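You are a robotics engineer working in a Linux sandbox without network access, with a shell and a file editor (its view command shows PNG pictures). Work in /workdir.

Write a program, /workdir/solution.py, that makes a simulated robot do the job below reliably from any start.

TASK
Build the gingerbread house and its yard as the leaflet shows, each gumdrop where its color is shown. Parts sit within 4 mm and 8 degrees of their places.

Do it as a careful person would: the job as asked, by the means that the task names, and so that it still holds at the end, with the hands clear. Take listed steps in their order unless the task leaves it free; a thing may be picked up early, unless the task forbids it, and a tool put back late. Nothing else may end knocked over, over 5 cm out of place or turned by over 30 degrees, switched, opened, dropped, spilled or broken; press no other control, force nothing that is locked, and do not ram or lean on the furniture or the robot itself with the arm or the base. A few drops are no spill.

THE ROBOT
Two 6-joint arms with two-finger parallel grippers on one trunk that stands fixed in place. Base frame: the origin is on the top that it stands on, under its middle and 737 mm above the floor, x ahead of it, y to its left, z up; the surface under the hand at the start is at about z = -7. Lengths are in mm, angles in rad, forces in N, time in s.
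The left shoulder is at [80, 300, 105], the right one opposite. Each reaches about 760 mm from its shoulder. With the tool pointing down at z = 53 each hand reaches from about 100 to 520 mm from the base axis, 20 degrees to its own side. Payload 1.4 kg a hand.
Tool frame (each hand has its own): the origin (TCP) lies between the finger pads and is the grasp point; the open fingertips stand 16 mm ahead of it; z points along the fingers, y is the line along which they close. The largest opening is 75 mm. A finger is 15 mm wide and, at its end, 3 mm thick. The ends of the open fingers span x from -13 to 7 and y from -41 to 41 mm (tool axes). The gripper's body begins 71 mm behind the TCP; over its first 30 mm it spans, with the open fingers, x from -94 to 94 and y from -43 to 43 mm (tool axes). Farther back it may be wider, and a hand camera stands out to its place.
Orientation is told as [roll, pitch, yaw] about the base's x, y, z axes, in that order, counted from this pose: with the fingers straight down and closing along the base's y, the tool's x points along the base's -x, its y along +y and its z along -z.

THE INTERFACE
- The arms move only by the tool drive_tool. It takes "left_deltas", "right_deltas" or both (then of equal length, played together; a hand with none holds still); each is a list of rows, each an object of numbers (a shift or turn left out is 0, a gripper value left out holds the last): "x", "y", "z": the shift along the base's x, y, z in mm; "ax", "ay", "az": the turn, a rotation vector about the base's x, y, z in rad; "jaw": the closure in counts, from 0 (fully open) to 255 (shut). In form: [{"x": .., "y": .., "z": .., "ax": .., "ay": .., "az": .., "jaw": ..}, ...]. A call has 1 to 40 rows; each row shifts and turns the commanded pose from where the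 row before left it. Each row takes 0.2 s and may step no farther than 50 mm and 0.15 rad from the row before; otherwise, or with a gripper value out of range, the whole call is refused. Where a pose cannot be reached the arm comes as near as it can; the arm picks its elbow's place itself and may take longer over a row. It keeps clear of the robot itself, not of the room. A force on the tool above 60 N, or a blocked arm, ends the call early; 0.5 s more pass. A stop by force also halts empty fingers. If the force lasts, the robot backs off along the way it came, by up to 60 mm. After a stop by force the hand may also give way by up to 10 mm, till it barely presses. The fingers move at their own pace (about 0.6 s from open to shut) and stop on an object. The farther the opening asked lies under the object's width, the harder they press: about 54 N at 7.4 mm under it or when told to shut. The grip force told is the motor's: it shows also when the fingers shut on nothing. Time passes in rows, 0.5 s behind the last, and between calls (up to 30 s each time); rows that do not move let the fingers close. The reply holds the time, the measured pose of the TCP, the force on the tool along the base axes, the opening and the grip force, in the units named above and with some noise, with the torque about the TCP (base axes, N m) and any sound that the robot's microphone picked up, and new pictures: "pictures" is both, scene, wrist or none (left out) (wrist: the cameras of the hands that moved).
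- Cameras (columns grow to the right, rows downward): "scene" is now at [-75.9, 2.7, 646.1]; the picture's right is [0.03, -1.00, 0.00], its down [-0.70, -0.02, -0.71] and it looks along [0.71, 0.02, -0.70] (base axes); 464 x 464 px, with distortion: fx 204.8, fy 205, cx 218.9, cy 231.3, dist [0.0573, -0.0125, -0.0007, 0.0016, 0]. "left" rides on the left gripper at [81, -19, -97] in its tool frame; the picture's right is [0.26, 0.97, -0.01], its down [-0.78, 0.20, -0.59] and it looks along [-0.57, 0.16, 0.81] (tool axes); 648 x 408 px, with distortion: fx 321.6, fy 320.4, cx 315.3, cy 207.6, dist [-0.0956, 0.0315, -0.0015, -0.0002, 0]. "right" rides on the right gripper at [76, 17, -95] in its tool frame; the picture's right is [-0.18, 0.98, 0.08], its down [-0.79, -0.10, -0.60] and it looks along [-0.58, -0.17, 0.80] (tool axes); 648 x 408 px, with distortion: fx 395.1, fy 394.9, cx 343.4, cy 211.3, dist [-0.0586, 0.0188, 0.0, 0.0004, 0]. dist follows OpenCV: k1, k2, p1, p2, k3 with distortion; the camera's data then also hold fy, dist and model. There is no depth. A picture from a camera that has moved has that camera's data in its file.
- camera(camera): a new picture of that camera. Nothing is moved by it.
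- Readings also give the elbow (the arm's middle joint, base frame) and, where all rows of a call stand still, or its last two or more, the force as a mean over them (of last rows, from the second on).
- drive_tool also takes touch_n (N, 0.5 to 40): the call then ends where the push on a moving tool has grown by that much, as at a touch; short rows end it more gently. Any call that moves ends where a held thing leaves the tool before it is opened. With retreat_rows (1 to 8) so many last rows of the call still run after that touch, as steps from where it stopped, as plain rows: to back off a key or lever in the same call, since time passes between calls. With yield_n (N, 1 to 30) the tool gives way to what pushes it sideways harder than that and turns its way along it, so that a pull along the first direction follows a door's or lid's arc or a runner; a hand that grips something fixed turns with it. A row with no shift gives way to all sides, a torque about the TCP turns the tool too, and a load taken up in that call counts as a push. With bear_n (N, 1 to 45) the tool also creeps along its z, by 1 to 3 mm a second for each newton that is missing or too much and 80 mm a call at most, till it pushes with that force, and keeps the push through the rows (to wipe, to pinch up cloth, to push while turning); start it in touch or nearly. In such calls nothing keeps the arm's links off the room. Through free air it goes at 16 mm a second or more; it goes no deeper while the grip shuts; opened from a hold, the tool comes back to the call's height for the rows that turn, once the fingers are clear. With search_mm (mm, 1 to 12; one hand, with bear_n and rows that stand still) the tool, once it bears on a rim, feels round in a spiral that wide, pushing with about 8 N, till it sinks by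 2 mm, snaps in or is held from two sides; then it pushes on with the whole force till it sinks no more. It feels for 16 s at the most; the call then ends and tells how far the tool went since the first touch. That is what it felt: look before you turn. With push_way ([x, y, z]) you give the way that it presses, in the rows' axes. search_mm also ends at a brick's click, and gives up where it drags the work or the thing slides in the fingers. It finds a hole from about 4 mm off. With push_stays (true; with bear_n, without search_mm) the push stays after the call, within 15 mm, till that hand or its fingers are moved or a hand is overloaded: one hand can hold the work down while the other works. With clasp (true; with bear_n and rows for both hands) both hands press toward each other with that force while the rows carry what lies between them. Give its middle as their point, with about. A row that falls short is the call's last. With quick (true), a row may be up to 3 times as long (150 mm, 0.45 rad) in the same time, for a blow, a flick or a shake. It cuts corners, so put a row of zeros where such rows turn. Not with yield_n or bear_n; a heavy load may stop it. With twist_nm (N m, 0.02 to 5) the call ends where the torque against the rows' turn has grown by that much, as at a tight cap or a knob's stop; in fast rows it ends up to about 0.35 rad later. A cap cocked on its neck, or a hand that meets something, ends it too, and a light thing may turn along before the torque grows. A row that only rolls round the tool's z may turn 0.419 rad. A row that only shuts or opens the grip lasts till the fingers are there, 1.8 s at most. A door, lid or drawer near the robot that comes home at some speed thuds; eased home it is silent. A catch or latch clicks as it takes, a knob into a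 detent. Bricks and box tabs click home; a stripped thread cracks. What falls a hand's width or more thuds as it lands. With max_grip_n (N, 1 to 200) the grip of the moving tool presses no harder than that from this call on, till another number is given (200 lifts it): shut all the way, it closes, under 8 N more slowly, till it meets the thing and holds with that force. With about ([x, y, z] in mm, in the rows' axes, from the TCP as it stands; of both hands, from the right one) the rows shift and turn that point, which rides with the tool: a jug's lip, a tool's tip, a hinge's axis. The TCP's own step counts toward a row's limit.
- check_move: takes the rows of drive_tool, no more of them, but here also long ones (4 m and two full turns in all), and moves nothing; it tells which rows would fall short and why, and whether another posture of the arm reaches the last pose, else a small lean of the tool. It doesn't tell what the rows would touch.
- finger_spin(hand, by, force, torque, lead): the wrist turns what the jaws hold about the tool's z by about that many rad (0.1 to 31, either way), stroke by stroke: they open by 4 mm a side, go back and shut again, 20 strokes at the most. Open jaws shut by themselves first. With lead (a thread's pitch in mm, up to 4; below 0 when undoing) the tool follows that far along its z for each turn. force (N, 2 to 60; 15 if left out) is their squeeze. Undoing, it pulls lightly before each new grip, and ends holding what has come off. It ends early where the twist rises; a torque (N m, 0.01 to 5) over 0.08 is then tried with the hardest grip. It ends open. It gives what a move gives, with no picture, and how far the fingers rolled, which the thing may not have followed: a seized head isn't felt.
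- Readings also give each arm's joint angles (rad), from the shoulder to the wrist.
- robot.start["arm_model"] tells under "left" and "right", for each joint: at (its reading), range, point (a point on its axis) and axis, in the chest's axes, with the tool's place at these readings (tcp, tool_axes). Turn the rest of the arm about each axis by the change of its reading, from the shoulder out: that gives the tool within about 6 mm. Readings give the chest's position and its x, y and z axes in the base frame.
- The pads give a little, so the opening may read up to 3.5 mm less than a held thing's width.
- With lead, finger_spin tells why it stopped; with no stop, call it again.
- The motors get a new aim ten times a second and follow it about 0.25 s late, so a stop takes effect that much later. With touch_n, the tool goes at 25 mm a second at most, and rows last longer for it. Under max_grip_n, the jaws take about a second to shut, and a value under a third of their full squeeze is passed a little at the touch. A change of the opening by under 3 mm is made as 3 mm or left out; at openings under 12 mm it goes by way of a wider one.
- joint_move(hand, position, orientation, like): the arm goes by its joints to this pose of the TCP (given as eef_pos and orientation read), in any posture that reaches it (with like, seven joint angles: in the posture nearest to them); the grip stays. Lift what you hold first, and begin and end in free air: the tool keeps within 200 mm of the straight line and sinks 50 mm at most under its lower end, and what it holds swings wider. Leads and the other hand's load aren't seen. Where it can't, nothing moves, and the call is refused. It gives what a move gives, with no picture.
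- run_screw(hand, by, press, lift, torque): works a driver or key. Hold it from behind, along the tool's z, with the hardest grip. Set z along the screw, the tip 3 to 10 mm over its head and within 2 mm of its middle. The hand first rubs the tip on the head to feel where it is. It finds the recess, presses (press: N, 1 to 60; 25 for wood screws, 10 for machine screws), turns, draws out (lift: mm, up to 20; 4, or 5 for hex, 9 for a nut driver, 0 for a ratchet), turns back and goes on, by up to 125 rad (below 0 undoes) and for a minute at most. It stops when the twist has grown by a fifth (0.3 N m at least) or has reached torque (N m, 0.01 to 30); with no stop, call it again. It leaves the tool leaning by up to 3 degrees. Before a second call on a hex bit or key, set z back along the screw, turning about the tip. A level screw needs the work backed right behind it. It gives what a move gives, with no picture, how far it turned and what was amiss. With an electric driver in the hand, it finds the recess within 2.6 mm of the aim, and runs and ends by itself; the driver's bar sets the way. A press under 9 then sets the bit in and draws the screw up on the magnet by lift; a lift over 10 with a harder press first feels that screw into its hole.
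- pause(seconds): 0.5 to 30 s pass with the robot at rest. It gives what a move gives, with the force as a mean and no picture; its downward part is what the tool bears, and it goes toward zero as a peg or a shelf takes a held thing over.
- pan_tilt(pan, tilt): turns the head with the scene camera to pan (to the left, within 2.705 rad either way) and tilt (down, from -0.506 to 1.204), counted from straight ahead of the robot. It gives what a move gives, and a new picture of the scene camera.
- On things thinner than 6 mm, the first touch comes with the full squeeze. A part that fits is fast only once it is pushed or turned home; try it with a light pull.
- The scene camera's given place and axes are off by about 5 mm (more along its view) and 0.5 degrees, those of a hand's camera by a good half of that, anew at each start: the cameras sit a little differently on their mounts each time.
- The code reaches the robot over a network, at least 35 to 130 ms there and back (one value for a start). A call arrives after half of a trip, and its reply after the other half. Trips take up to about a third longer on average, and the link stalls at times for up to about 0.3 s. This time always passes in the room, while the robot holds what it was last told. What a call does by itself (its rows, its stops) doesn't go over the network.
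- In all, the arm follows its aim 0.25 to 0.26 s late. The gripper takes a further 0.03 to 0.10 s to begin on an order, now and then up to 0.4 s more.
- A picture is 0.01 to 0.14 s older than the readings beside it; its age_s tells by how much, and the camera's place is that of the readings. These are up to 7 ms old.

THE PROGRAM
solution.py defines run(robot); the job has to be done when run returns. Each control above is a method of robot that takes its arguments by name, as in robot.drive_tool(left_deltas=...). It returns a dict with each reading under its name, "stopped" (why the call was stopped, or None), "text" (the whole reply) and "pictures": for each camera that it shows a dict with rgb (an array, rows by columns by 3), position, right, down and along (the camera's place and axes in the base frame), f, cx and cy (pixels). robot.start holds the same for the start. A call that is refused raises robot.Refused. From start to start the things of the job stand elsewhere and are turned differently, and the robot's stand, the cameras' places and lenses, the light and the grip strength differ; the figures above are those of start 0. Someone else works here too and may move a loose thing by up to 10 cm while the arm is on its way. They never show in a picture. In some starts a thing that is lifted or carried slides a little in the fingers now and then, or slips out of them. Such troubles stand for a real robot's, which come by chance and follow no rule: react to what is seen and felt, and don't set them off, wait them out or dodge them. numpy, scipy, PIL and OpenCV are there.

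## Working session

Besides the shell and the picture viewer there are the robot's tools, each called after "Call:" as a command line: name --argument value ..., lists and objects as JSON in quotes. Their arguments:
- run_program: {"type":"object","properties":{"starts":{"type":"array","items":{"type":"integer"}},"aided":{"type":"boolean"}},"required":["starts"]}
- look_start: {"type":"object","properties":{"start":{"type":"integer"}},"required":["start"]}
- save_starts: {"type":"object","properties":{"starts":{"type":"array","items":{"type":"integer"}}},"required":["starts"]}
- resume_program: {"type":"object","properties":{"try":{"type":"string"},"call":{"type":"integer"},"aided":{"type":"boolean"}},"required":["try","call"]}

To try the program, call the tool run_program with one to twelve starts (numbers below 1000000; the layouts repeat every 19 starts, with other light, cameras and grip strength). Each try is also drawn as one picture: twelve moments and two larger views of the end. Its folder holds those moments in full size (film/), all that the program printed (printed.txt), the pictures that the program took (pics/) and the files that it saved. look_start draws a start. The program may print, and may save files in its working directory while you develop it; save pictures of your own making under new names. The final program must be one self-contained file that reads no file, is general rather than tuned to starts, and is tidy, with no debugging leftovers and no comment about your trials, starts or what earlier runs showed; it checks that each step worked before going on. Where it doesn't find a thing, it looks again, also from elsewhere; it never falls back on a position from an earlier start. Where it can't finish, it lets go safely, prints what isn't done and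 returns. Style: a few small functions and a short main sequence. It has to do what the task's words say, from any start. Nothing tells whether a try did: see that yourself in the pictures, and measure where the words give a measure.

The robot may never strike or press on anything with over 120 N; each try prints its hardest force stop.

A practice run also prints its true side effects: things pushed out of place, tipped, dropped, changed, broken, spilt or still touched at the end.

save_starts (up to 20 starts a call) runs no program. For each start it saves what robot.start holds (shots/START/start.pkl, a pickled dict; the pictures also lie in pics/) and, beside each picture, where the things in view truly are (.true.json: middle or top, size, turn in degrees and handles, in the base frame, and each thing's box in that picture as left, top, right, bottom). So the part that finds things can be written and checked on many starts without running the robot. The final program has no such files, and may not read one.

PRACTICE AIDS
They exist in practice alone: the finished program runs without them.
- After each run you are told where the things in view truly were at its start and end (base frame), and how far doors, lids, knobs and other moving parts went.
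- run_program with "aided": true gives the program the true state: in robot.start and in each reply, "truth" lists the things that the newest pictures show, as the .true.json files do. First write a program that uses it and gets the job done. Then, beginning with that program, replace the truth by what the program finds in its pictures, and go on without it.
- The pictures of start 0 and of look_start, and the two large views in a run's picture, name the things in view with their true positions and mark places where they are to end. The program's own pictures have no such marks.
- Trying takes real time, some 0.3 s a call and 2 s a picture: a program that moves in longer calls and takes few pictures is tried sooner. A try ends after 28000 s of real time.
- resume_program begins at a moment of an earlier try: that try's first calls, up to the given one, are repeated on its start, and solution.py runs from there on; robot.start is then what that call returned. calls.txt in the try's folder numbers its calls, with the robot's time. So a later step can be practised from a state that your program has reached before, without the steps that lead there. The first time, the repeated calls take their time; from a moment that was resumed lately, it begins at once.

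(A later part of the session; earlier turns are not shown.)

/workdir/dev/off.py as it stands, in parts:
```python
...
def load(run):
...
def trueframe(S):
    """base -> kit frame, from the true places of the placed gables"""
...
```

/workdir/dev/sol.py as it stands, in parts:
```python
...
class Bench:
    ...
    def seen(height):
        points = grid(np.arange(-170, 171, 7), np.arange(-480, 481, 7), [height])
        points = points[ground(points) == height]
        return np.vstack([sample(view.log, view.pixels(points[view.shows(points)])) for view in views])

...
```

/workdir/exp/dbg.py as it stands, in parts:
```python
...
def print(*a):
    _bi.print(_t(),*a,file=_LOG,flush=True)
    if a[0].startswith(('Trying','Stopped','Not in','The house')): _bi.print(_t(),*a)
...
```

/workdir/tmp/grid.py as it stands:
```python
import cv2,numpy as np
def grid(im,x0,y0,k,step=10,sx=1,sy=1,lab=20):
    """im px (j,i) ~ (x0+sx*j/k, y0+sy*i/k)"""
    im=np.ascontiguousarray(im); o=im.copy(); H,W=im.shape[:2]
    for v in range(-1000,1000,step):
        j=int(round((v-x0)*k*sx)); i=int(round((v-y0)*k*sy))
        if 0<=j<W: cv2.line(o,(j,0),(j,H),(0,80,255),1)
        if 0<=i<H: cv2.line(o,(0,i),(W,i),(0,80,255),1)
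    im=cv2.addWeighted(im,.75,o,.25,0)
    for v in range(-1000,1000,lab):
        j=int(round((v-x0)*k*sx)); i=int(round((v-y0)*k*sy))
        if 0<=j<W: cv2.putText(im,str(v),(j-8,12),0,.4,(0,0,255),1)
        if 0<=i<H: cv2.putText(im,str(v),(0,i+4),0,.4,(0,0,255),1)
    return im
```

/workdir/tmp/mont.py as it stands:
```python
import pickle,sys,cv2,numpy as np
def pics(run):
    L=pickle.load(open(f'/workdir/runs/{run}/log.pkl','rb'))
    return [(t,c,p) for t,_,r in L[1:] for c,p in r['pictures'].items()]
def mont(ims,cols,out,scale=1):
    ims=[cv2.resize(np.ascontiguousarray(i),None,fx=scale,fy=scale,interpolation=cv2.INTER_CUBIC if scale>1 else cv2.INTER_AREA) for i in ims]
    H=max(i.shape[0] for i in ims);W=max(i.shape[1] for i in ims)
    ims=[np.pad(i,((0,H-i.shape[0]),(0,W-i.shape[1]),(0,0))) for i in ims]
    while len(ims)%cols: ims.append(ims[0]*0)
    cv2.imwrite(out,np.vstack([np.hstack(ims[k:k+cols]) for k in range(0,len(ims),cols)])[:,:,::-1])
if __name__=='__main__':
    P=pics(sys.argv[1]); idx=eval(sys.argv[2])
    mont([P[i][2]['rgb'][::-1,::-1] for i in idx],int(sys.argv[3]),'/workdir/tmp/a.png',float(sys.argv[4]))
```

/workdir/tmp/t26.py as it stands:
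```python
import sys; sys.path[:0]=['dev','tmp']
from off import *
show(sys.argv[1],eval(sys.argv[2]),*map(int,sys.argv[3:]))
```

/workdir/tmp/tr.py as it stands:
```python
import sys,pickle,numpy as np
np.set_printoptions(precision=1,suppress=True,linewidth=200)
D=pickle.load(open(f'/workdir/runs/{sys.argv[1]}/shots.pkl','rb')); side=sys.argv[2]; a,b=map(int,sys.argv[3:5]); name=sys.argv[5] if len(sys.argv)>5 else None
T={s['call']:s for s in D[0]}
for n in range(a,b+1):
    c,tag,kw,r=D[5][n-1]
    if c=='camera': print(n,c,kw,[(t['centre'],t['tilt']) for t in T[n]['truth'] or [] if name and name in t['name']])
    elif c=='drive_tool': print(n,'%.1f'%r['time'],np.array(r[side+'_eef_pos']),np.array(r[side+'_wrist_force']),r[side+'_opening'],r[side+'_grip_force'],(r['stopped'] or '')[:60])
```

```bash
cd /workdir && cat src/35_kit.py src/40_fit.py src/45_find.py
```

```text
# ---------------------------------------------------------------- the kit

WOOD_Z, TABLE_Z = -8.0, -20.0
ROBOT_BODY = ([((-200, -60, -20), (0, 60, 800)), ((-60, -45, -20), (56, 45, 155)), ((-150, -60, 560), (40, 60, 800))]
              + [((35, y - 42, -20), (118, y + 42, 140)) for y in (300, -300)]
              + [((20, y - 115, -20), (102, y + 115, 56)) for y in (300, -300)])
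ROOM_WALLS = [((-700, 540, -20), (900, 700, 900)), ((350, -900, -20), (800, 700, 900))]
FIXTURES = [((-600, -900, -200), (600, 900, -20)), ((-125, -424, -50), (193, 424, -8)), ((-110.7, -130, -50), (110.7, 130, 0))]
RACKS = ([((x + side - 3, near, -20), (x + side + 3, far, 4)) for x, side in grid((-64, 4.5, 71.5, 138.5), (-6.5, 6.5))
          for near, far in ((203, 261), (346, 385))]
         + [((x - 25, y - 4, -20), (x + 25, y + 4, 0.5)) for x, y in grid((-63, 22), (-193, -261))]
         + [((96, y - 4, -20), (125, y + 4, 0.5)) for y in (-203, -251)] + [((111, -346, -20), (131, -326, 4))])
STOCK = [((-150, 125, -20), (200, 480, 100)), ((-200, -520, -20), (220, 0, 35))]
LEAFLET = pose((203, 0, TABLE_Z), 0.61 * Y)


class Kind(Shape):
    """The shape of a part, with the stances in which it rests on a level top."""

    def __init__(self, name, tilts, *solids):
        super().__init__(*solids)
        self.name = name
        turns = turned(Y, np.radians(tilts)) @ pose(-self.middle)
        self.stances = pose(-carry(turns, self.edges[:, :3]).min(1) * Z) @ turns


def plate(name, half_outline, marks):
    """An upright piece of gingerbread that faces along x."""
    return Kind(name, (0, 90), Slab([mirrored(half_outline)], 6, GINGER, np.eye(4)[:, [1, 2, 0, 3]], marks))


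def window(x, y, half_x, half_y):
    panes = [rectangle(x + i * (half_x - 0.65), y + j * (half_y - 0.65), half_x / 2 - 1.1, half_y / 2 - 1.1)
             for i, j in grid((0.5, -0.5), (0.5, -0.5))]
    return [(PIPING, rectangle(x, y, half_x, half_y))] + [(WAFER, pane) for pane in panes]


GABLE = plate("gable", [(63.7, 0), (63.7, 59.5), (57.6, 64.4), (52.6, 58), (43.7, 66), (42.6, 64), (42.6, 31.8), (35.1, 31.8),
               (35.1, 71.2), (33.5, 75.8), (10.3, 96.1), (2.6, 96.1), (2.6, 104.5), (1.6, 106.7)],
              [(PIPING, rectangle(0, 27.9, 13.8, 20.1)), (RED, rectangle(0, 27.9, 12.1, 18.4)), *window(0, 68.55, 9, 8.75)]
              + [(PIPING, stroke((side * 12.1, 9.5), (-side * 12.1, 46.3), 1.1)) for side in (1, -1)]
              + [(PIPING, circle(side * (9.1 + 5.4 * i), 90.8 - 4.83 * i, 1.8)) for side in (1, -1) for i in range(5)])
WALL = plate("wall", [(35.5, 0), (36.7, 5), (36.7, 32), (44.3, 32), (44.3, 5), (45.5, 0), (57.8, 0), (57.8, 63.6)],
             window(16.95, 31.4, 10.05, 11.8) + window(-16.95, 31.4, 10.05, 11.8))
FENCE = plate("fence", [(31.8, 0), (31.8, 25), (27.3, 30.8), (22.65, 25), (22.65, 19.3), (18.3, 19.3), (18.3, 25), (13.65, 30.8),
               (9, 25), (9, 19.3), (4.65, 19.3), (4.65, 25), (0.1, 30.8)],
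              [(PIPING, rectangle(13.65 * i, 15.5, 1.2, 11.3)) for i in range(-2, 3)] + [(PIPING, rectangle(0, 13.8, 30.4, 0.9))])
TREE = plate("tree", [(10.6, 0), (10.6, 13.6), (21.2, 13.6), (11.3, 32.6), (16.3, 32.6), (7.5, 49.6), (11.2, 49.6), (0.1, 69)],
             [(GREEN, mirrored([(18.5, 14.6), (9, 32.6), (14, 33), (5.2, 49.6), (8.9, 50), (0, 65)]))]
             + [(PIPING, circle(x, y, 2.3)) for x, y in mirrored([(8.5, 20.2), (0, 24.4), (4.2, 38.3), (0, 54)])])
LATTICE = [(PIPING, stroke((x - 7.24, y - side * 6.25), (x + 7.24, y + side * 6.25), 1.3))
           for x, y, side in grid(np.arange(-3.5, 4) * 14.48, np.arange(-1.5, 2) * 12.5, (1, -1))]
ROOF = Kind("roof", [0], Slab([rectangle(0, 0, 59.4, 26.9)], 6, GINGER, pose(3 * Z), LATTICE, sides=[1]),
             Spun([(9.8, 5), (9.8, 18.3)], WHITE), Spun([(10.5, 10.5), (10.5, 13.8)], RED))
RIDGE = Kind("ridge", [0], Slab([rectangle(0, 0, 57.8, 10.5)] + [circle(x, 0, 4.3) for x in (-40.5, 0, 40.5)], 8.7, CHOCOLATE, pose(4.35 * Z)))
CHIMNEY = Kind("chimney", (0, 88, 180), Spun([(2.8, 0), (3.65, 2), (3.65, 11.2), (9.35, 11.2), (9.35, 39)], WAFER), Spun([(10.3, 38), (10.3, 41.3)], WHITE))
PUMPKIN = Kind("pumpkin", [0], Spun([(7, 0), (11.5, 3), (13.5, 7), (13.9, 10), (13.4, 14), (11, 18), (6, 20.5)], ORANGE),
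                Spun([(2, 19), (2, 25.5)], GREEN))
GUMDROPS = {colour: Kind(name + " gumdrop", (0, 92), Spun([(8.2, 0), (8, 7), (7.5, 11), (6, 15.5), (3, 18)], colour))
            for colour, name in {RED: "red", YELLOW: "yellow", GREEN: "green", PURPLE: "purple"}.items()}
KIT = [ROOF, ROOF, GABLE, GABLE, WALL, WALL, RIDGE, TREE, TREE, FENCE, FENCE, PUMPKIN, *GUMDROPS.values(), CHIMNEY]


# ---------------------------------------------------------------- fitting shapes to pictures

ACROSS = np.arange(-10, 10.1, 0.5)


def edge_evidence(view, points, tangents, outward=None, colours=None):
    """How much of an edge the picture has at each step along a contour's normals.

    Where the outward direction is known, an edge counts more if it has the right colour inside."""
    pixels = view.pixels(points)
    along = unit(view.pixels(points + 0.1 * tangents) - pixels)
    normals = along[:, ::-1] * (1, -1)
    if outward is not None:
        normals[((view.pixels(points + 0.1 * outward) - pixels) * normals).sum(1) < 0] *= -1
    lines = pixels[:, None] + ACROSS[:, None] * normals[:, None]
    change = np.gradient(sum(sample(view.log, lines + k * along[:, None]) for k in (-1, 0, 1)) / 3, 0.5, axis=1)
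    rise = np.sqrt((change ** 2).mean(2))
    peak = (rise >= np.roll(rise, 1, 1)) & (rise >= np.roll(rise, -1, 1)) & (abs(ACROSS) < ACROSS[-1])
    evidence = peak * (rise / (rise + 0.03)) ** 2
    for colour in set(colours[outward.any(1)]) if outward is not None else ():
        rows = outward.any(1) & (colours == colour)
        inside = sample(view.colours[colour], lines[rows] - 2 * normals[rows, None])
        evidence[rows] *= change[rows].sum(2) < 0 if colour in (PIPING, WHITE) else 0.4 + 0.6 * inside
    return view, points, normals, (2 * evidence + np.roll(evidence, 1, 1) + np.roll(evidence, -1, 1)) / 4


def align(edges, pivot, sigma, spreads, slacks=(1e-3,), before=None):
    """The small motion that lays contours on the pictures' edges; with an earlier one, it is about +- sigma.

    Besides, each picture may lie off by about so many pixels of slack."""
    slopes = np.vstack([np.einsum("nai,na->ni", view.slopes(points, pivot), normals) for view, points, normals, _ in edges])
    slopes, sigma = np.c_[slopes, block_diag(*[edge[2] for edge in edges])], np.r_[sigma, np.repeat(slacks, 2)]
    evidence, moved = np.vstack([edge[3] for edge in edges]), before.moved if before else 0 * sigma
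    done = moved * (np.arange(len(sigma)) < 6)
    for spread in np.repeat(spreads, 4):
        pull = evidence * np.exp(-0.5 * ((ACROSS - (slopes @ (moved - done))[:, None]) / spread) ** 2) / spread + 1e-12
        moved, information = solve(slopes, pull @ ACROSS / pull.sum(1) + slopes @ done, pull.sum(1) / 15, sigma)
    return SimpleNamespace(motion=pivot @ pose(*np.split(moved[:6] - done[:6], 2)) @ inv(pivot), moved=moved,
                           information=information[:6, :6], quality=pull.sum() / (len(pull) + 10))


def match_beads(view, things, reach, stride):
    """For each group of beads in sight: its middle, its weight and its agreement at shifts in the picture."""
    grey = cv2.GaussianBlur(view.log.mean(2), (0, 0), 0.7 * stride)
    shifts = grid(*[np.arange(-reach, reach + 1, stride)] * 2)
    found = []
    for points, brightness in bead_patches(view.eye):
        shown = view.shows(points, things)
        if shown.sum() >= 120:
            seen = sample(grey, view.pixels(points[shown])[:, None] + shifts)
            seen -= seen.mean(0)
            agreement = unit(brightness[shown] - brightness[shown].mean()) @ seen
            agreement /= np.sqrt((seen ** 2).sum(0) + len(seen) * 0.03 ** 2)
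            found.append((points[shown].mean(0), min(1, shown.sum() / 400), agreement))
    return (shifts, *map(np.array, zip(*found))) if found else None


def shift_camera(view, middles, shifts, weights, sigma):
    """Move the view's camera so that most of the middles show shifted as told."""
    slopes, trust = view.slopes(middles, view.pose), weights
    for _ in range(6):
        step = solve(slopes.reshape(-1, 6), shifts.ravel(), 2 * trust.repeat(2), sigma)[0]
        trust = weights / (1 + ((slopes @ step - shifts) ** 2).sum(1) / 4)
    view.pose = view.pose @ inv(pose(step[:3], step[3:]))


def locate_camera(view, things, searches, sigma):
    """Correct the view's pose by the beads that it shows; searches are (reach, stride) in pixels."""
    for reach, stride in searches:
        matches = match_beads(view, things, reach, stride)
        if matches:
            shifts, middles, weights, agreement = matches
            if reach > 30:
                side = 2 * reach // stride + 1
                near = [cv2.dilate(row.reshape(side, side), np.ones((3, 3))).ravel() for row in agreement]
                agreement[:] = weights @ (near + 0.3 * agreement) / weights.sum()
            shift_camera(view, middles, shifts[agreement.argmax(1)], weights * agreement.max(1).clip(0) ** 2, sigma)
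    for spreads in ((2, 1.4, 1), (1, 0.8)):
        points, tangents = cake_contour(view.eye)
        shown = view.shows(points, things)
        fit = align([edge_evidence(view, points[shown], tangents[shown])], view.pose, sigma, spreads)
        view.pose = inv(fit.motion) @ view.pose
    return fit


# ---------------------------------------------------------------- finding parts

# How far a fit may shift and turn a part that rests on a top, lies anyhow, or has just been let go.
RESTING, LOOSE, SETTLED = (5, 5, 2, 0.006, 0.006, 0.15), (5, 5, 5, 0.15, 0.15, 0.15), (2, 2, 2, 0.05, 0.05, 0.05)


def ground(points):
    """The height of the top that lies under each point."""
    heights = np.full(points.shape[:-1], TABLE_Z)
    for low, high in FIXTURES[1:3]:
        heights[((points > low) & (points < high))[..., :2].all(-1)] = high[2]
    return heights


def outline_evidence(view, thing, others):
    points, tangents, outward, colours = thing.shape.contour(carry(inv(thing.pose), view.eye)[0])
    points, turn = carry(thing.pose, points), thing.pose[:3, :3].T
    shown = view.shows(points, [thing, *others])
    return edge_evidence(view, points[shown], tangents[shown] @ turn, outward[shown] @ turn, colours[shown])


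def fit_edges(shape, frame, views, others, sigma, pivot):
    """The thing of this shape, near this pose, whose edges lie best on the pictures."""
    thing = Thing(shape, frame)
    for spreads in ((5, 3, 2), (2, 1.4), (1, 0.8)):
        edges = [outline_evidence(view, thing, others) for view in views]
        thing.fit = align(edges, pivot, sigma, spreads, [view.slack for view in views], thing.fit)
        thing.pose = thing.fit.motion @ thing.pose
    return thing


class Search:
    """A search for one shape by its colours, in those parts of the views that other things don't explain."""

    def __init__(self, shape, views, others):
        self.shape, self.views, self.others = shape, views, others
        colours, self.layers = np.unique(shape.skin[:, 7], return_inverse=True)
        masks = [view.unexplained(others) for view in views]
        self.clues = [np.vstack([(view.colours[colour] - 0.501) * mask for colour in colours]) for view, mask in zip(views, masks)]

    def clues_at(self, index, pixels, layers):
        height = len(self.views[index].free)
        return sample(self.clues[index], np.stack([pixels[..., 0], pixels[..., 1].clip(0, height - 1) + height * layers], -1))

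    def rate(self, frames, count):
        """For each pose: the area that speaks for it less the area against it, and the area that is seen."""
        skin, areas = np.float32(self.shape.skin[:count]), np.zeros((2, len(frames)))
        middles = carry(frames, self.shape.middle)[:, 0]
        for index, view in enumerate(self.views):
            ways = unit(view.eye - middles)
            near = (ways @ view.pose[:3, 2] < -0.55) & (norm(view.eye - middles, axis=1) < 520)
            weights = (np.einsum("ni,nij->nj", ways[near], frames[near, :3, :3]) @ skin[:, 3:6].T).clip(0) * skin[:, 6]
            clues = self.clues_at(index, view.pixels(skin[:, :3], frames[near]), self.layers[:count])
            areas[:, near] += (weights * clues).sum(1), (weights * (clues != 0)).sum(1)
        return areas * len(self.shape.skin) / len(skin)

    def guesses(self, low, high, loose, count=5000):
        """Poses that put the shape where its colours show within or under a box."""
        low = np.append(low[:2], TABLE_Z)
        spots = RANDOM.uniform(low, high, (int(np.prod(np.subtract(high, low)) / 250) + 2000, 3)).astype(np.float32)
        spots = spots[(spots[:, 2] > ground(spots)) & (loose | (spots[:, 2] < ground(spots) + self.shape.high[2] + 10))]
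        anchors = RANDOM.integers(len(self.layers), size=len(spots))
        votes = sum(self.clues_at(i, view.pixels(spots), self.layers[anchors]) for i, view in enumerate(self.views))
        votes = np.float64(votes).clip(1e-4, 2) ** 2
        chosen = RANDOM.choice(len(spots), count, p=votes / votes.sum())
        frames = turned(Z, RANDOM.uniform(0, 2 * np.pi, count)) @ RANDOM.choice(self.shape.stances, count)
        frames = pose(turn=RANDOM.normal(0, 1, (count, 3)) * RANDOM.choice((0.2, 1.5), (count, 1)) * loose) @ frames
        shifts = spots[chosen] - carry(frames, self.shape.skin[anchors[chosen], None, :3])[:, 0]
        if not loose:
            shifts[:, 2] = ground(shifts) + RANDOM.choice((0, 8.5), count)
        return pose(shifts) @ frames

    def climb(self, frames, loose, sizes, points):
        """The poses, bettered by ever smaller random steps about the shape's middle."""
        centre, rows = pose(self.shape.middle), np.arange(len(frames))
        for size in np.geomspace(*sizes):
            steps = RANDOM.normal(0, size, (len(frames), 16, 6)) * (RANDOM.random((len(frames), 16, 6)) < 0.6) * (1, 1, 0.4, loose, loose, 1)
            steps[..., 3:] /= norm(self.shape.high - self.shape.middle)
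            steps[:, 0] = 0
            tried = stepped(frames[:, None] @ centre, steps) @ inv(centre)
            frames = tried[rows, self.rate(tried.reshape(-1, 4, 4), points)[0].reshape(len(rows), -1).argmax(1)]
        return frames

    def best(self, frames, count, points):
        """So many of the best poses that differ clearly from each other."""
        balance, seen = self.rate(frames, points)
        frames, chosen = frames[np.argsort(-balance / np.sqrt(seen + 1))], []
        marks = np.c_[carry(frames, self.shape.middle)[:, 0] / norm(self.shape.high - self.shape.middle), frames[:, :3, 2]]
        while len(frames) and len(chosen) < count:
            chosen.append(frames[0])
            apart = norm(marks - marks[0], axis=1) > 0.3
            frames, marks = frames[apart], marks[apart]
        return np.array(chosen)

    def judge(self, frame, sigma, pivot=None):
        """The thing that is fitted from this pose on, with a measure of how well it fits."""
        middle = carry(frame, self.shape.middle)
        views = sorted(self.views, key=lambda view: norm(view.eye - middle)
                       / (0.1 + view.shows(carry(frame, self.shape.skin[:40, :3]), self.others).mean()))
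        thing = fit_edges(self.shape, frame, views[:4], self.others, sigma, pose(middle[0]) if pivot is None else pivot)
        (balance,), (seen,) = self.rate(thing.pose[None], 600)
        thing.match = balance / (0.5 * seen + 0.03 * self.shape.skin[:, 6].sum())
        thing.merit = thing.fit.quality + 0.4 * thing.match
        thing.sure = thing.fit.quality + 0.2 * thing.match > 0.42 and thing.match > 0.05
        thing.likely = thing.fit.quality + 0.25 * thing.match > 0.33
        return thing

    def polish(self, thing, sigma, pivot=None):
        """The best among a fit and those that begin farther along the thing's length."""
        along = np.eye(3)[(self.shape.high - self.shape.low).argmax()]
        fits = [self.judge(thing.pose @ pose(shift * along), sigma, pivot) for shift in (-13, -6, 6, 13)]
        best = max(fits, key=lambda each: each.merit)
        return best if best.merit > thing.merit + 0.01 and norm(best.middle - thing.middle) > 2 else thing

    def within(self, low, high, loose=False):
        """The thing that fits best within a box: in one of its stances or, if loose, in any pose."""
        points = int(1.5 * len(self.shape.skin) ** 0.5)
        frames = self.climb(self.best(self.guesses(low, high, loose), 30, points // 2), loose, (9, 3, 7), points)
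        frames = self.climb(self.best(frames, 6, 4 * points), loose, (5, 0.7, 12), 4 * points)
        return max((self.judge(frame, LOOSE if loose else RESTING) for frame in self.best(frames, 4, 400)), key=lambda thing: thing.merit)
```

```bash
cd /workdir && export OMP_NUM_THREADS=1; python3 - <<'E'
import pickle
D=pickle.load(open('runs/030_start43/shots.pkl','rb'))
print([(s['call'],s['side'][0],s['tag'][:5]) for s in D[0] if 829<s['call']<905])
E
python3 tmp/t26.py 030_start43 "[833,835,837,839,842,844,847,849,852,854,894,896]" 1 150 3
```

```text
[(832, 'l', 'check'), (834, 'l', 'check'), (837, 'r', 'check'), (839, 'r', 'check'), (842, 'l', 'inspe'), (844, 'l', 'inspe'), (847, 'r', 'inspe'), (849, 'r', 'inspe'), (852, 'l', 'inspe'), (854, 'l', 'inspe'), (858, 'l', 'take '), (871, 'l', 'put t'), (872, 'r', 'put t'), (877, 'l', 'put t'), (878, 'r', 'put t'), (885, 'l', 'put t'), (886, 'r', 'put t'), (889, 'l', 'inspe'), (891, 'l', 'inspe'), (894, 'r', 'inspe'), (896, 'r', 'inspe'), (898, 'r', 'inspe'), (900, 'r', 'inspe'), (903, 'r', 'inspe')]
```

View /workdir/tmp/a.png

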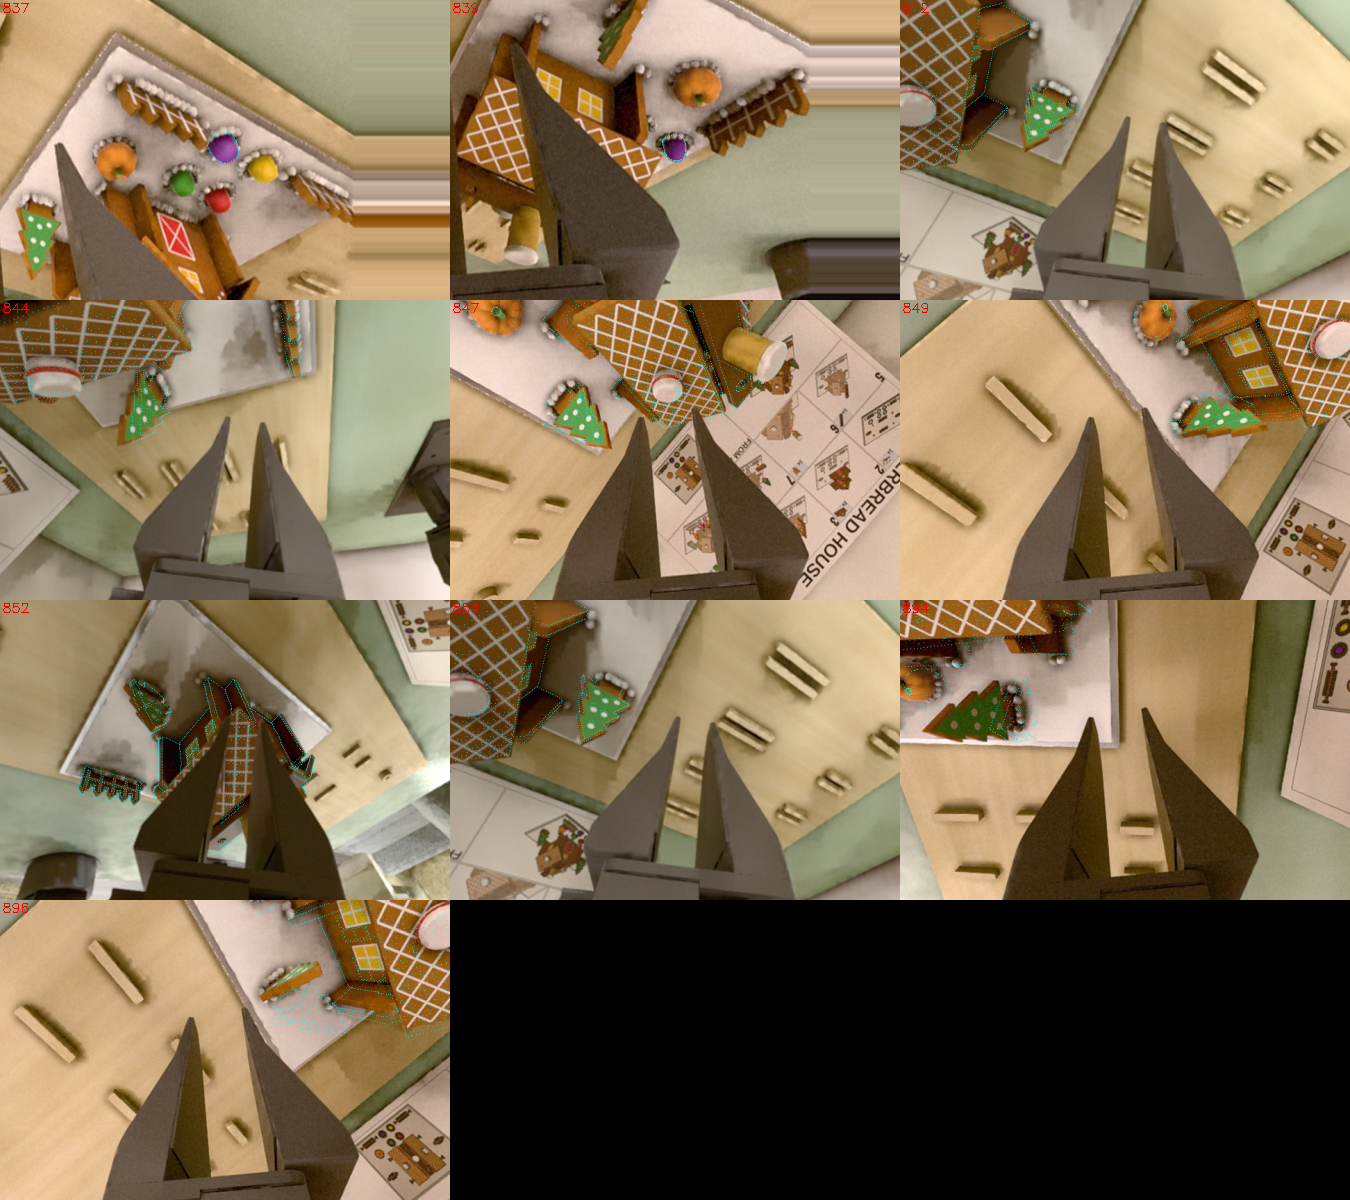

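```bash
cd /workdir && export OMP_NUM_THREADS=1; cat > tmp/tt.py <<'E'
import sys; sys.path[:0]=['dev','tmp']
from off import *
for run in sys.argv[2:]:
    D=pickle.load(open(f'runs/{run}/shots.pkl','rb')); S=D[0]; F=trueframe(S); seen=set(); print(run)
    for s in S:
        for t in s['truth'] or []:
            if sys.argv[1] in t['name']:
                k=(tuple(np.round(np.array(t['centre'])/1.5)),round(t['tilt']/2))
                if k not in seen and not s['tag'].startswith('cake'): seen.add(k); print('  ',s['call'],s['tag'],F(t['centre']),t['tilt'],t['yaw'])
E
python3 tmp/tt.py tree 030_start43 030_start22 030_start48 028_start39; grep "tree" runs/030_start43/log.txt | head -12
```

```text
030_start43
   46 survey [-44.29 365.16  27.59] 0 -99.0
   46 survey [  1.15 365.88  27.59] 0 93.0
   102 put gable [-43.26 365.11  27.59] 0 -99.0
   535 put tree [ 26.46 100.41  61.59] 0 -87.0
   540 put tree [26.4  99.38 44.08] 0 -87.0
   550 put tree [26.4  99.38 34.8 ] 0 -87.0
   575 put tree [  27.21 -101.87   56.44] 1 -87.0
   579 put tree [  28.3  -100.89   45.11] 0 -87.0
   590 put tree [ 27.32 -99.81  34.8 ] 0 -87.0
   631 put pumpkin [ 37.77 -97.26  34.8 ] 12 -86.0
   631 put pumpkin [ 34.74 101.    34.8 ] 12 -86.0
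   871 put tree [ 10.96 -96.89  34.8 ] 12 -90.0
   871 put tree [ 26.51 101.44  59.53] 1 -87.0
   877 put tree [ 26.51 101.44  45.11] 1 -87.0
   885 put tree [ 27.59 102.41  34.8 ] 0 -87.0
   926 inspect tree [ 54.24 -98.13  34.8 ] 12 -84.0
   926 inspect tree [ 35.77 100.95  34.8 ] 0 -81.0
   960 inspect tree [ 41.78 -99.54  34.8 ] 12 -84.0
030_start22
   41 survey [-82.36 371.68  26.21] 0 99.0
   41 survey [-17.84 346.05  26.21] 0 97.0
   563 put tree [29.57 99.87 61.13] 0 85.0
   570 put tree [27.63 99.7  43.67] 0 85.0
   583 put tree [28.6  99.79 33.97] 0 85.0
   610 put tree [  29.41 -102.68   61.13] 0 85.0
   616 put tree [ 28.2  -99.86  44.64] 0 86.0
   625 put tree [  29.25 -100.74   33.97] 0 85.0
030_start48
   46 survey [-75.41 355.86  27.  ] 0 93.0
   46 survey [ 24.02 350.    27.  ] 0 95.0
   517 put tree [29.34 99.86 60.18] 0 -89.0
   521 put tree [29.34 99.86 44.57] 0 -89.0
   529 put tree [29.31 98.89 34.8 ] 0 -89.0
   558 put tree [151.88 -49.25  54.33] 1 -85.0
   565 put tree [150.9  -49.22  34.8 ] 1 -85.0
   572 put tree [150.9  -49.22  38.71] 0 -85.0
   576 put tree [150.87 -50.2   36.76] 1 -85.0
   587 put tree [151.85 -50.23  27.  ] 0 -85.0
   608 put tree [ 28.34 -99.31  60.18] 0 -89.0
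   611 put tree [  29.26 -101.29   43.59] 0 -88.0
   616 put tree [  29.29 -100.32   44.57] 0 -89.0
   625 put tree [  28.28 -101.26   34.8 ] 0 -88.0
028_start39
   46 survey [-75.76 366.09  27.26] 0 86.0
   46 survey [ -9.34 379.92  27.26] 0 93.0
   564 put tree [ 29.79 100.39  58.18] 0 -91.0
   567 put tree [ 28.83 100.38  44.65] 0 -91.0
   576 put tree [ 28.83 100.38  34.99] 0 -91.0
   604 put tree [-159.79    6.92   41.75] 0 -74.0
   609 put tree [-158.84    7.9    27.26] 0 -73.0
   617 put tree [-159.83    8.85   15.67] 0 -73.0
   643 put tree [  29.76 -101.59   56.25] 0 -91.0
   647 put tree [ 27.79 -99.7   45.62] 0 -91.0
   656 put tree [ 28.74 -98.71  34.99] 0 -91.0
   697 put pumpkin [ 30.69 -99.64  34.99] 1 -91.0
   724 put red gumdrop [ 29.72 -99.66  34.99] 0 -91.0
[518] INSPECT tree [  3.5 366.   26.1] moved 6.8 tilt 0 q0.45 m0.39
[551]   SITS tree True [ 0.6  0.5 -0.5] tilt 1.5 yaw 3.0
[556] INSPECT tree [-41.2 365.1  26.6] moved 1.4 tilt 0 q0.42 m0.49
[591]   SITS tree True [1.3 0.8 0.1] tilt 1.4 yaw -2.9
[844] INSPECT tree [36.9 98.6 32.2] moved 7.9 tilt 10 q0.39 m0.55
[844]   SITS tree False [ 8.  -1.6 -2.3] tilt 9.6 yaw -10.3
[849] INSPECT tree [ 40.8 -96.9  33.4] moved 11.1 tilt 10 q0.56 m0.58
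[849]   SITS tree False [12.   3.3 -1.1] tilt 10.4 yaw -0.8
[854] INSPECT tree [34.6 99.7 33.6] moved 2.8 tilt 13 q0.53 m0.42
[854]   SITS tree False [ 5.8 -0.5 -0.9] tilt 12.6 yaw -3.6
[886]   SITS tree False [ 3.4 -0.1 -0.6] tilt 1.3 yaw 2.0
[891] INSPECT tree [ 29.8 100.8  32.6] moved 2.8 tilt 1 q0.49 m0.49
```

```bash
cd /workdir && export OMP_NUM_THREADS=1; python3 tmp/tt.py board 030_start43; python3 tmp/tt.py gable 030_start43 | tail -8; sed -n '/^\[591\]/,/^\[66[0-9]\]/p' runs/030_start43/log.txt | cut -c1-180; python3 tmp/tr.py 030_start43 right 588 632 tree
```

```text
030_start43
   46 survey [-2.55 -0.22  0.8 ] 0 -87.0
   54 survey [31.52  0.06 -6.41] 0 -87.0
   655 put red gumdrop [0.65 1.67 0.8 ] 0 -86.0
   894 inspect tree [-6.5   3.08  0.8 ] 0 -90.0
   926 inspect tree [12.89 -1.03  0.8 ] 0 -84.0
   196 put wall [67.64  0.23 53.35] 0 93.0
   631 put pumpkin [69.81  2.18 53.35] 0 94.0
   631 put pumpkin [-10.78   0.21  53.35] 0 94.0
   777 put yellow gumdrop [70.84  2.12 53.35] 0 94.0
   871 put tree [63.47 -0.59 53.35] 0 90.0
   871 put tree [-17.82   3.67  53.35] 0 90.0
   926 inspect tree [82.21  2.56 53.35] 0 96.0
   926 inspect tree [ 1.52 -1.47 53.35] 0 96.0
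[591]    judge 2 (0.8 0.1 -0.5 | -1.3 -0.3 -2.9) q0.53 m0.53
[591]   SITS tree True [1.3 0.8 0.1] tilt 1.4 yaw -2.9
[596] INSPECT pumpkin [  72.4 -329.2    7. ] moved 1.1 tilt 0 q0.50 m0.57
[596]   PLAN right cost 0.7 to [-43.5 -78.9   0. ] hold [-0.2 -0.6 22.6] tilts 10 10
[600]    judge 1 (-0.1 0.1 -0.0 | 0.0 -0.0 -0.0) q0.42 m0.60
[607]    grip True w27.2 26.8/2.7
[615]    held 2 (1.0 -1.3 0.6 | -0.3 0.0 0.0) q0.38 m-0.29
[621]    held 2 (0.7 -1.1 0.5 | -0.2 0.1 0.0) q0.39 m-0.31
[628]    lower -0.2,0.1,3.6/-0 0.1,-0.0,0.3/1 -0.0,0.7,0.1/1
[632]    judge 2 (0.4 0.2 -0.5 | -0.1 0.4 0.0) q0.37 m0.05
[632]   SITS pumpkin True [ 0.4  0.9 -0.4] tilt 0.4 yaw 30.1
[637] INSPECT red gumdrop [ 133.5 -410.6    3.2] moved 2.1 tilt 0 q0.56 m0.66
[637]   PLAN right cost 2.3 to [-48.2  19.2   0. ] hold [-4.4  7.6 20.6] tilts 50 50
[641]    judge 1 (0.5 0.3 0.2 | -0.0 -0.0 0.0) q0.44 m0.72
[647]    grip True w15.1 14.4/4.3
[655]    held 2 (-4.0 0.8 2.4 | -1.7 -6.3 0.0) q0.50 m0.06
[658]    held 2 (3.9 -1.2 -2.2 | 0.1 0.3 -0.0) q0.60 m0.30
[664]    held 2 (-1.5 0.6 0.2 | 0.1 0.2 -0.0) q0.58 m0.25
588 1027.6 [ 386.1 -128.    66.6] [-0.3  0.4  0.7] 17.3 0.0 
589 1029.8 [ 388.6 -159.3   90.4] [-2.4  1.1 -1. ] 17.3 0.2 
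590 camera {'camera': 'right'} [([386.0, -123.0, 51.0], 0), ([375.0, 70.0, 51.0], 0)]
591 camera {'camera': 'left'} [([386.0, -123.0, 51.0], 0), ([375.0, 70.0, 51.0], 0)]
592 1035.6 [ 388.5 -159.2   90.5] [ 1.1 -0.6 -1.2] 17.3 0.0 
593 1042.7 [ 490.8 -304.1   65.1] [-0.6  0.   0.3] 17.3 0.1 
594 camera {'camera': 'right'} [([386.0, -123.0, 51.0], 0), ([375.0, 70.0, 51.0], 0)]
595 1045.4 [ 394.3 -381.1   60.8] [0.1 0.6 1.6] 17.3 0.0 
596 camera {'camera': 'right'} [([386.0, -123.0, 51.0], 0), ([375.0, 70.0, 51.0], 0)]
597 1048.3 [ 393.9 -380.9   59.4] [-0.2  0.2  0.6] 38.2 0.1 
598 1053.1 [ 438.2 -353.3   73.3] [ 0.4 -0.2 -0.3] 38.2 0.0 
599 1054.1 [ 436.8 -351.4   67.7] [-0.3 -0.3  0. ] 38.2 0.0 
600 camera {'camera': 'right'} [([386.0, -123.0, 51.0], 0), ([375.0, 70.0, 51.0], 0)]
601 1055.6 [ 439.5 -348.9   51.3] [-0.4  1.   0. ] 38.2 0.0 
602 1056.8 [ 439.5 -346.2   42.1] [-0.3 -0.4 -0.4] 38.2 0.1 
603 1057.8 [ 439.4 -346.2   36. ] [ 0.1 -0.1  0.2] 38.2 0.1 
604 1058.8 [ 439.4 -346.6   32.4] [-0.4  0.2  0.5] 38.2 0.1 
605 1059.7 [ 439.3 -344.7   32.4] [-0.2  0.7 -0.2] 38.2 0.0 
606 1060.7 [ 439.5 -346.9   33.2] [ 1.4 -0.3 -0.9] 38.2 0.1 
607 1061.7 [ 439.7 -347.1   33.6] [ 0.5  0.3 -0.3] 26.8 2.7 
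608 1062.8 [ 439.9 -345.3   44.2] [ 0.   0.  -0.5] 26.8 2.7 
609 1064.2 [ 439.8 -346.6   57. ] [ 1.2  0.8 -0.2] 26.8 2.6 
610 1073.2 [ 338.1 -117.    90.8] [-0.6 -0.5 -0.4] 26.8 2.3 
611 1074.9 [ 313.2 -102.5   64.8] [-0.3 -0.4  0.2] 26.8 2.9 
612 1082.0 [ 313.2 -102.5   64.8] [-0.1  0.3 -0.6] 26.8 2.3 
614 camera {'camera': 'right'} [([386.0, -123.0, 51.0], 0), ([375.0, 70.0, 51.0], 0)]
615 camera {'camera': 'left'} [([386.0, -123.0, 51.0], 0), ([375.0, 70.0, 51.0], 0)]
616 1084.0 [ 313.9 -102.9   49.5] [-0.2 -0.6  0.1] 26.8 2.8 
617 1084.9 [ 313.3 -103.4   47.9] [0.5 0.7 0. ] 26.8 2.4 
618 1085.9 [ 312.4 -103.4   47.8] [-1.8 -0.1 -0.8] 26.8 2.9 
619 1086.9 [ 313.8 -103.    48.7] [-1.2 -0.4 -0.3] 26.8 3.0 
620 camera {'camera': 'right'} [([386.0, -123.0, 51.0], 0), ([375.0, 70.0, 51.0], 0)]
621 camera {'camera': 'left'} [([386.0, -123.0, 51.0], 0), ([375.0, 70.0, 51.0], 0)]
622 1088.4 [ 314.3 -103.3   50. ] [-1.  -1.  -0.7] 26.8 2.6 
623 1089.4 [ 313.8 -103.    49.4] [-0.4  0.6  0.7] 26.8 2.9 
624 1090.3 [ 314.  -103.2   49.4] [ 0.6 -0.3 -0.1] 26.8 2.9 
625 1091.3 [ 314.2 -103.8   49.2] [-0.1 -0.7  0. ] 26.8 2.7 
626 1092.5 [ 313.7 -103.6   44.4] [-1.  -0.3 -0.5] 26.8 2.4 
627 1093.7 [ 313.7 -103.4   41.2] [0.4 0.2 1.1] 26.8 2.7 
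628 1094.7 [ 313.8 -103.1   41. ] [-0.6  0.8  1. ] 26.8 2.3 
629 1095.6 [ 312.9 -103.4   40.8] [0.1 0.1 2.4] 37.6 0.0 
630 1097.8 [ 315.  -110.4   77.2] [ 0.4  0.3 -0.8] 37.6 0.1 
631 camera {'camera': 'right'} [([396.0, -120.0, 51.0], 12), ([383.0, 72.0, 51.0], 12)]
632 camera {'camera': 'left'} [([396.0, -120.0, 51.0], 12), ([383.0, 72.0, 51.0], 12)]
```

```bash
cd /workdir && export OMP_NUM_THREADS=1; python3 tmp/tr.py 030_start43 left 852 872 "" | python3 -c "
import sys
for l in sys.stdin: print(l.rstrip()[:150])"; python3 tmp/tr.py 030_start43 right 885 928 "cake" | grep -v "^9[01]"; python3 tmp/tt.py cake 030_start22 030_start48 030_start50 028_start{39,45,48,50}
```

```text
852 camera {'camera': 'left'} []
853 1541.0 [334.8 124.2 107.7] [ 0.6 -0.6  0.7] 17.3 0.1
854 camera {'camera': 'left'} []
855 1542.6 [334.8 124.2 107.7] [0.5 0.3 0.8] 17.3 0.1
856 1548.2 [388.5  88.9  98.7] [ 2.  -1.2  1.3] 17.3 0.0
857 1549.2 [388.3  88.5  95.6] [ 0.5 -0.5 -0.3] 17.3 0.0
858 camera {'camera': 'left'} []
859 1550.7 [387.2  82.5  78.4] [-0.3  0.2  0.8] 17.3 0.0
860 1551.9 [384.1  79.8  70. ] [ 0.5 -0.1 -0.3] 17.3 0.0
861 1552.8 [381.7  75.8  65.1] [-0.5  0.4  0.6] 17.3 0.1
862 1553.8 [382.3  74.6  62.5] [ 0.2  0.5 -0.5] 17.3 0.1
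863 1555.5 [383.1  74.4  62.6] [1.  0.1 1.6] 5.3 8.8
864 1556.5 [382.8  74.6  62.6] [-0.6  0.3 -0.6] 13.3 0.0
865 1557.6 [382.2  74.4  62.4] [-1.8  1.6  0.8] 4.8 15.6
866 1558.8 [383.7  75.2  75.5] [ 3.3 -1.6  0.6] 5.1 17.7
867 1560.0 [383.3  76.2  85.7] [-1.5 -0.5  0.1] 5.1 17.7
868 1562.0 [372.9  74.4  86.4] [ 2.  -1.5  0.1] 5.1 17.1
869 1570.1 [372.9  74.5  86.3] [ 0.2  0.  -0.3] 5.1 18.7
871 camera {'camera': 'left'} []
872 camera {'camera': 'right'} []
885 camera {'camera': 'left'} []
886 camera {'camera': 'right'} []
887 1591.5 [ 319.5 -339.8  278.2] [-0.5 -1.   0.9] 25.3 0.1 
888 1595.5 [ 319.5 -339.8  278.2] [0.4 0.5 0.4] 25.3 0.0 
889 camera {'camera': 'left'} []
890 1603.5 [ 319.5 -339.8  278.2] [0.6 0.4 0.4] 25.3 0.0 
891 camera {'camera': 'left'} []
892 1607.1 [ 319.5 -339.8  278.2] [ 0.2 -0.2  0.5] 25.3 0.0 
893 1612.2 [ 462.6 -123.9   77.3] [-0.4  0.5  0. ] 25.3 0.0 
894 camera {'camera': 'right'} [([348.0, -25.0, 18.0], 0)]
895 1616.5 [ 354.5 -186.7   94.5] [ 0.2  0.  -0.4] 25.3 0.0 
896 camera {'camera': 'right'} [([348.0, -25.0, 18.0], 0)]
897 1622.4 [ 469.4 -117.4   99.8] [0.2 1.  0.4] 25.3 0.1 
898 camera {'camera': 'right'} []
899 1626.7 [ 404.5 -123.   109. ] [2.2 1.4 0.8] 25.3 0.0 
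920 1705.7 [356.1 -94.3 167.9] [0.  0.4 0.6] 25.3 0.1 
921 camera {'camera': 'right'} []
922 1717.3 [ 318.6 -338.4  280.6] [-0.1  0.6  0.2] 25.3 0.1 
923 1720.5 [ 338.7 -134.1   93.6] [-1.  -0.5 -0.3] 25.3 0.1 
924 camera {'camera': 'right'} [([348.0, -25.0, 18.0], 0)]
925 1728.4 [421.4 -97.5 142.4] [-0.2  0.8 -0.4] 25.3 0.1 
926 camera {'camera': 'right'} [([367.0, -28.0, 18.0], 0)]
927 1732.3 [510.5 -61.9  92.4] [-4.2 -1.2 -2.1] 25.3 0.1 
928 camera {'camera': 'right'} [([367.0, -28.0, 18.0], 0)]
030_start22
   41 survey [-0.81 -0.11  0.01] 0 -95.0
030_start48
   73 survey [ 0.03  0.15 -0.33] 0 -88.0
030_start50
   44 survey [-0.53 -0.39 -0.23] 0 -94.0
028_start39
   51 survey [-0.2   0.28  0.21] 0 -91.0
028_start45
   46 survey [-0.37  0.61  0.21] 0 -93.0
028_start48
   73 survey [ 0.08  0.7  -0.33] 0 -88.0
028_start50
   46 survey [ 0.49 -0.36 -0.23] 0 -94.0
```

```bash
cd /workdir && export OMP_NUM_THREADS=1; python3 tmp/t26.py 030_start43 "[620,621,631,632]" 3 70 2; cat src/30_cake.py | head -40
```

```text
# ---------------------------------------------------------------- the cake board

ICING_HALF = (105.8, 125.0)
GABLE_X = (69.3, -11.65)
HOUSE_X = 28.83
TREE_AT, FENCE_AT, PUMPKIN_AT = (28.83, 100.2), (-88.7, 78.95), (-43.45, -78.9)
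GUMDROPS_AT = grid((-48.25, -84.85), (19.25, -19.25))


def groove(x, y, half, count, stop):
    """Beads (x, y, z, radius, half height) of two rows with a stop at each end."""
    spots = np.r_[grid((-6.35, 6.35), np.linspace(-half, half, count)), grid((-2.9, 2.9), (-stop, stop))]
    return np.c_[spots + (x, y), np.tile((3.66, 3.0, 3.97), (len(spots), 1))]


def ring(x, y, radius, count):
    angles = np.arange(count) * 2 * np.pi / count
    return np.c_[x + radius * np.sin(angles), y - radius * np.cos(angles), np.tile((2.3, 2.6, 2.7), (count, 1))]


def bead_heights(beads, points, eye):
    """At what share of its height a bead is met on the way from each point to the eye; 0 if none is."""
    radii = beads[:, [3, 3, 4]]
    start, way = (points[:, None] - beads[:, :3]) / radii, unit((eye - points)[:, None] / radii)
    along = -(start * way).sum(-1)
    inside = 0.98 - (start * start).sum(-1) + along * along
    heights = (along + np.sqrt(abs(inside))) * way[..., 2] * radii[:, 2] / (beads[:, 2] + beads[:, 4])
    return np.where(inside > 0, heights, 0).max(1).clip(0)


BEADS = ([groove(x, 0, 25.95, 12, 67.4) for x in GABLE_X] + [ring(*PUMPKIN_AT, 12.9, 17)]
         + [ring(x, y, 11.5, 15) for x, y in GUMDROPS_AT]
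         + [groove(TREE_AT[0], side * TREE_AT[1], 6.9, 4, 14.35) for side in (1, -1)]
         + [groove(FENCE_AT[0], side * FENCE_AT[1], 21.2, 10, 35.65) for side in (1, -1)])


def bead_patches(eye):
    """For each group of beads: points on the icing, and how bright each looks from the eye."""
    for beads in BEADS:
        low, high = beads.min(0) - 12, beads.max(0) + 12
```

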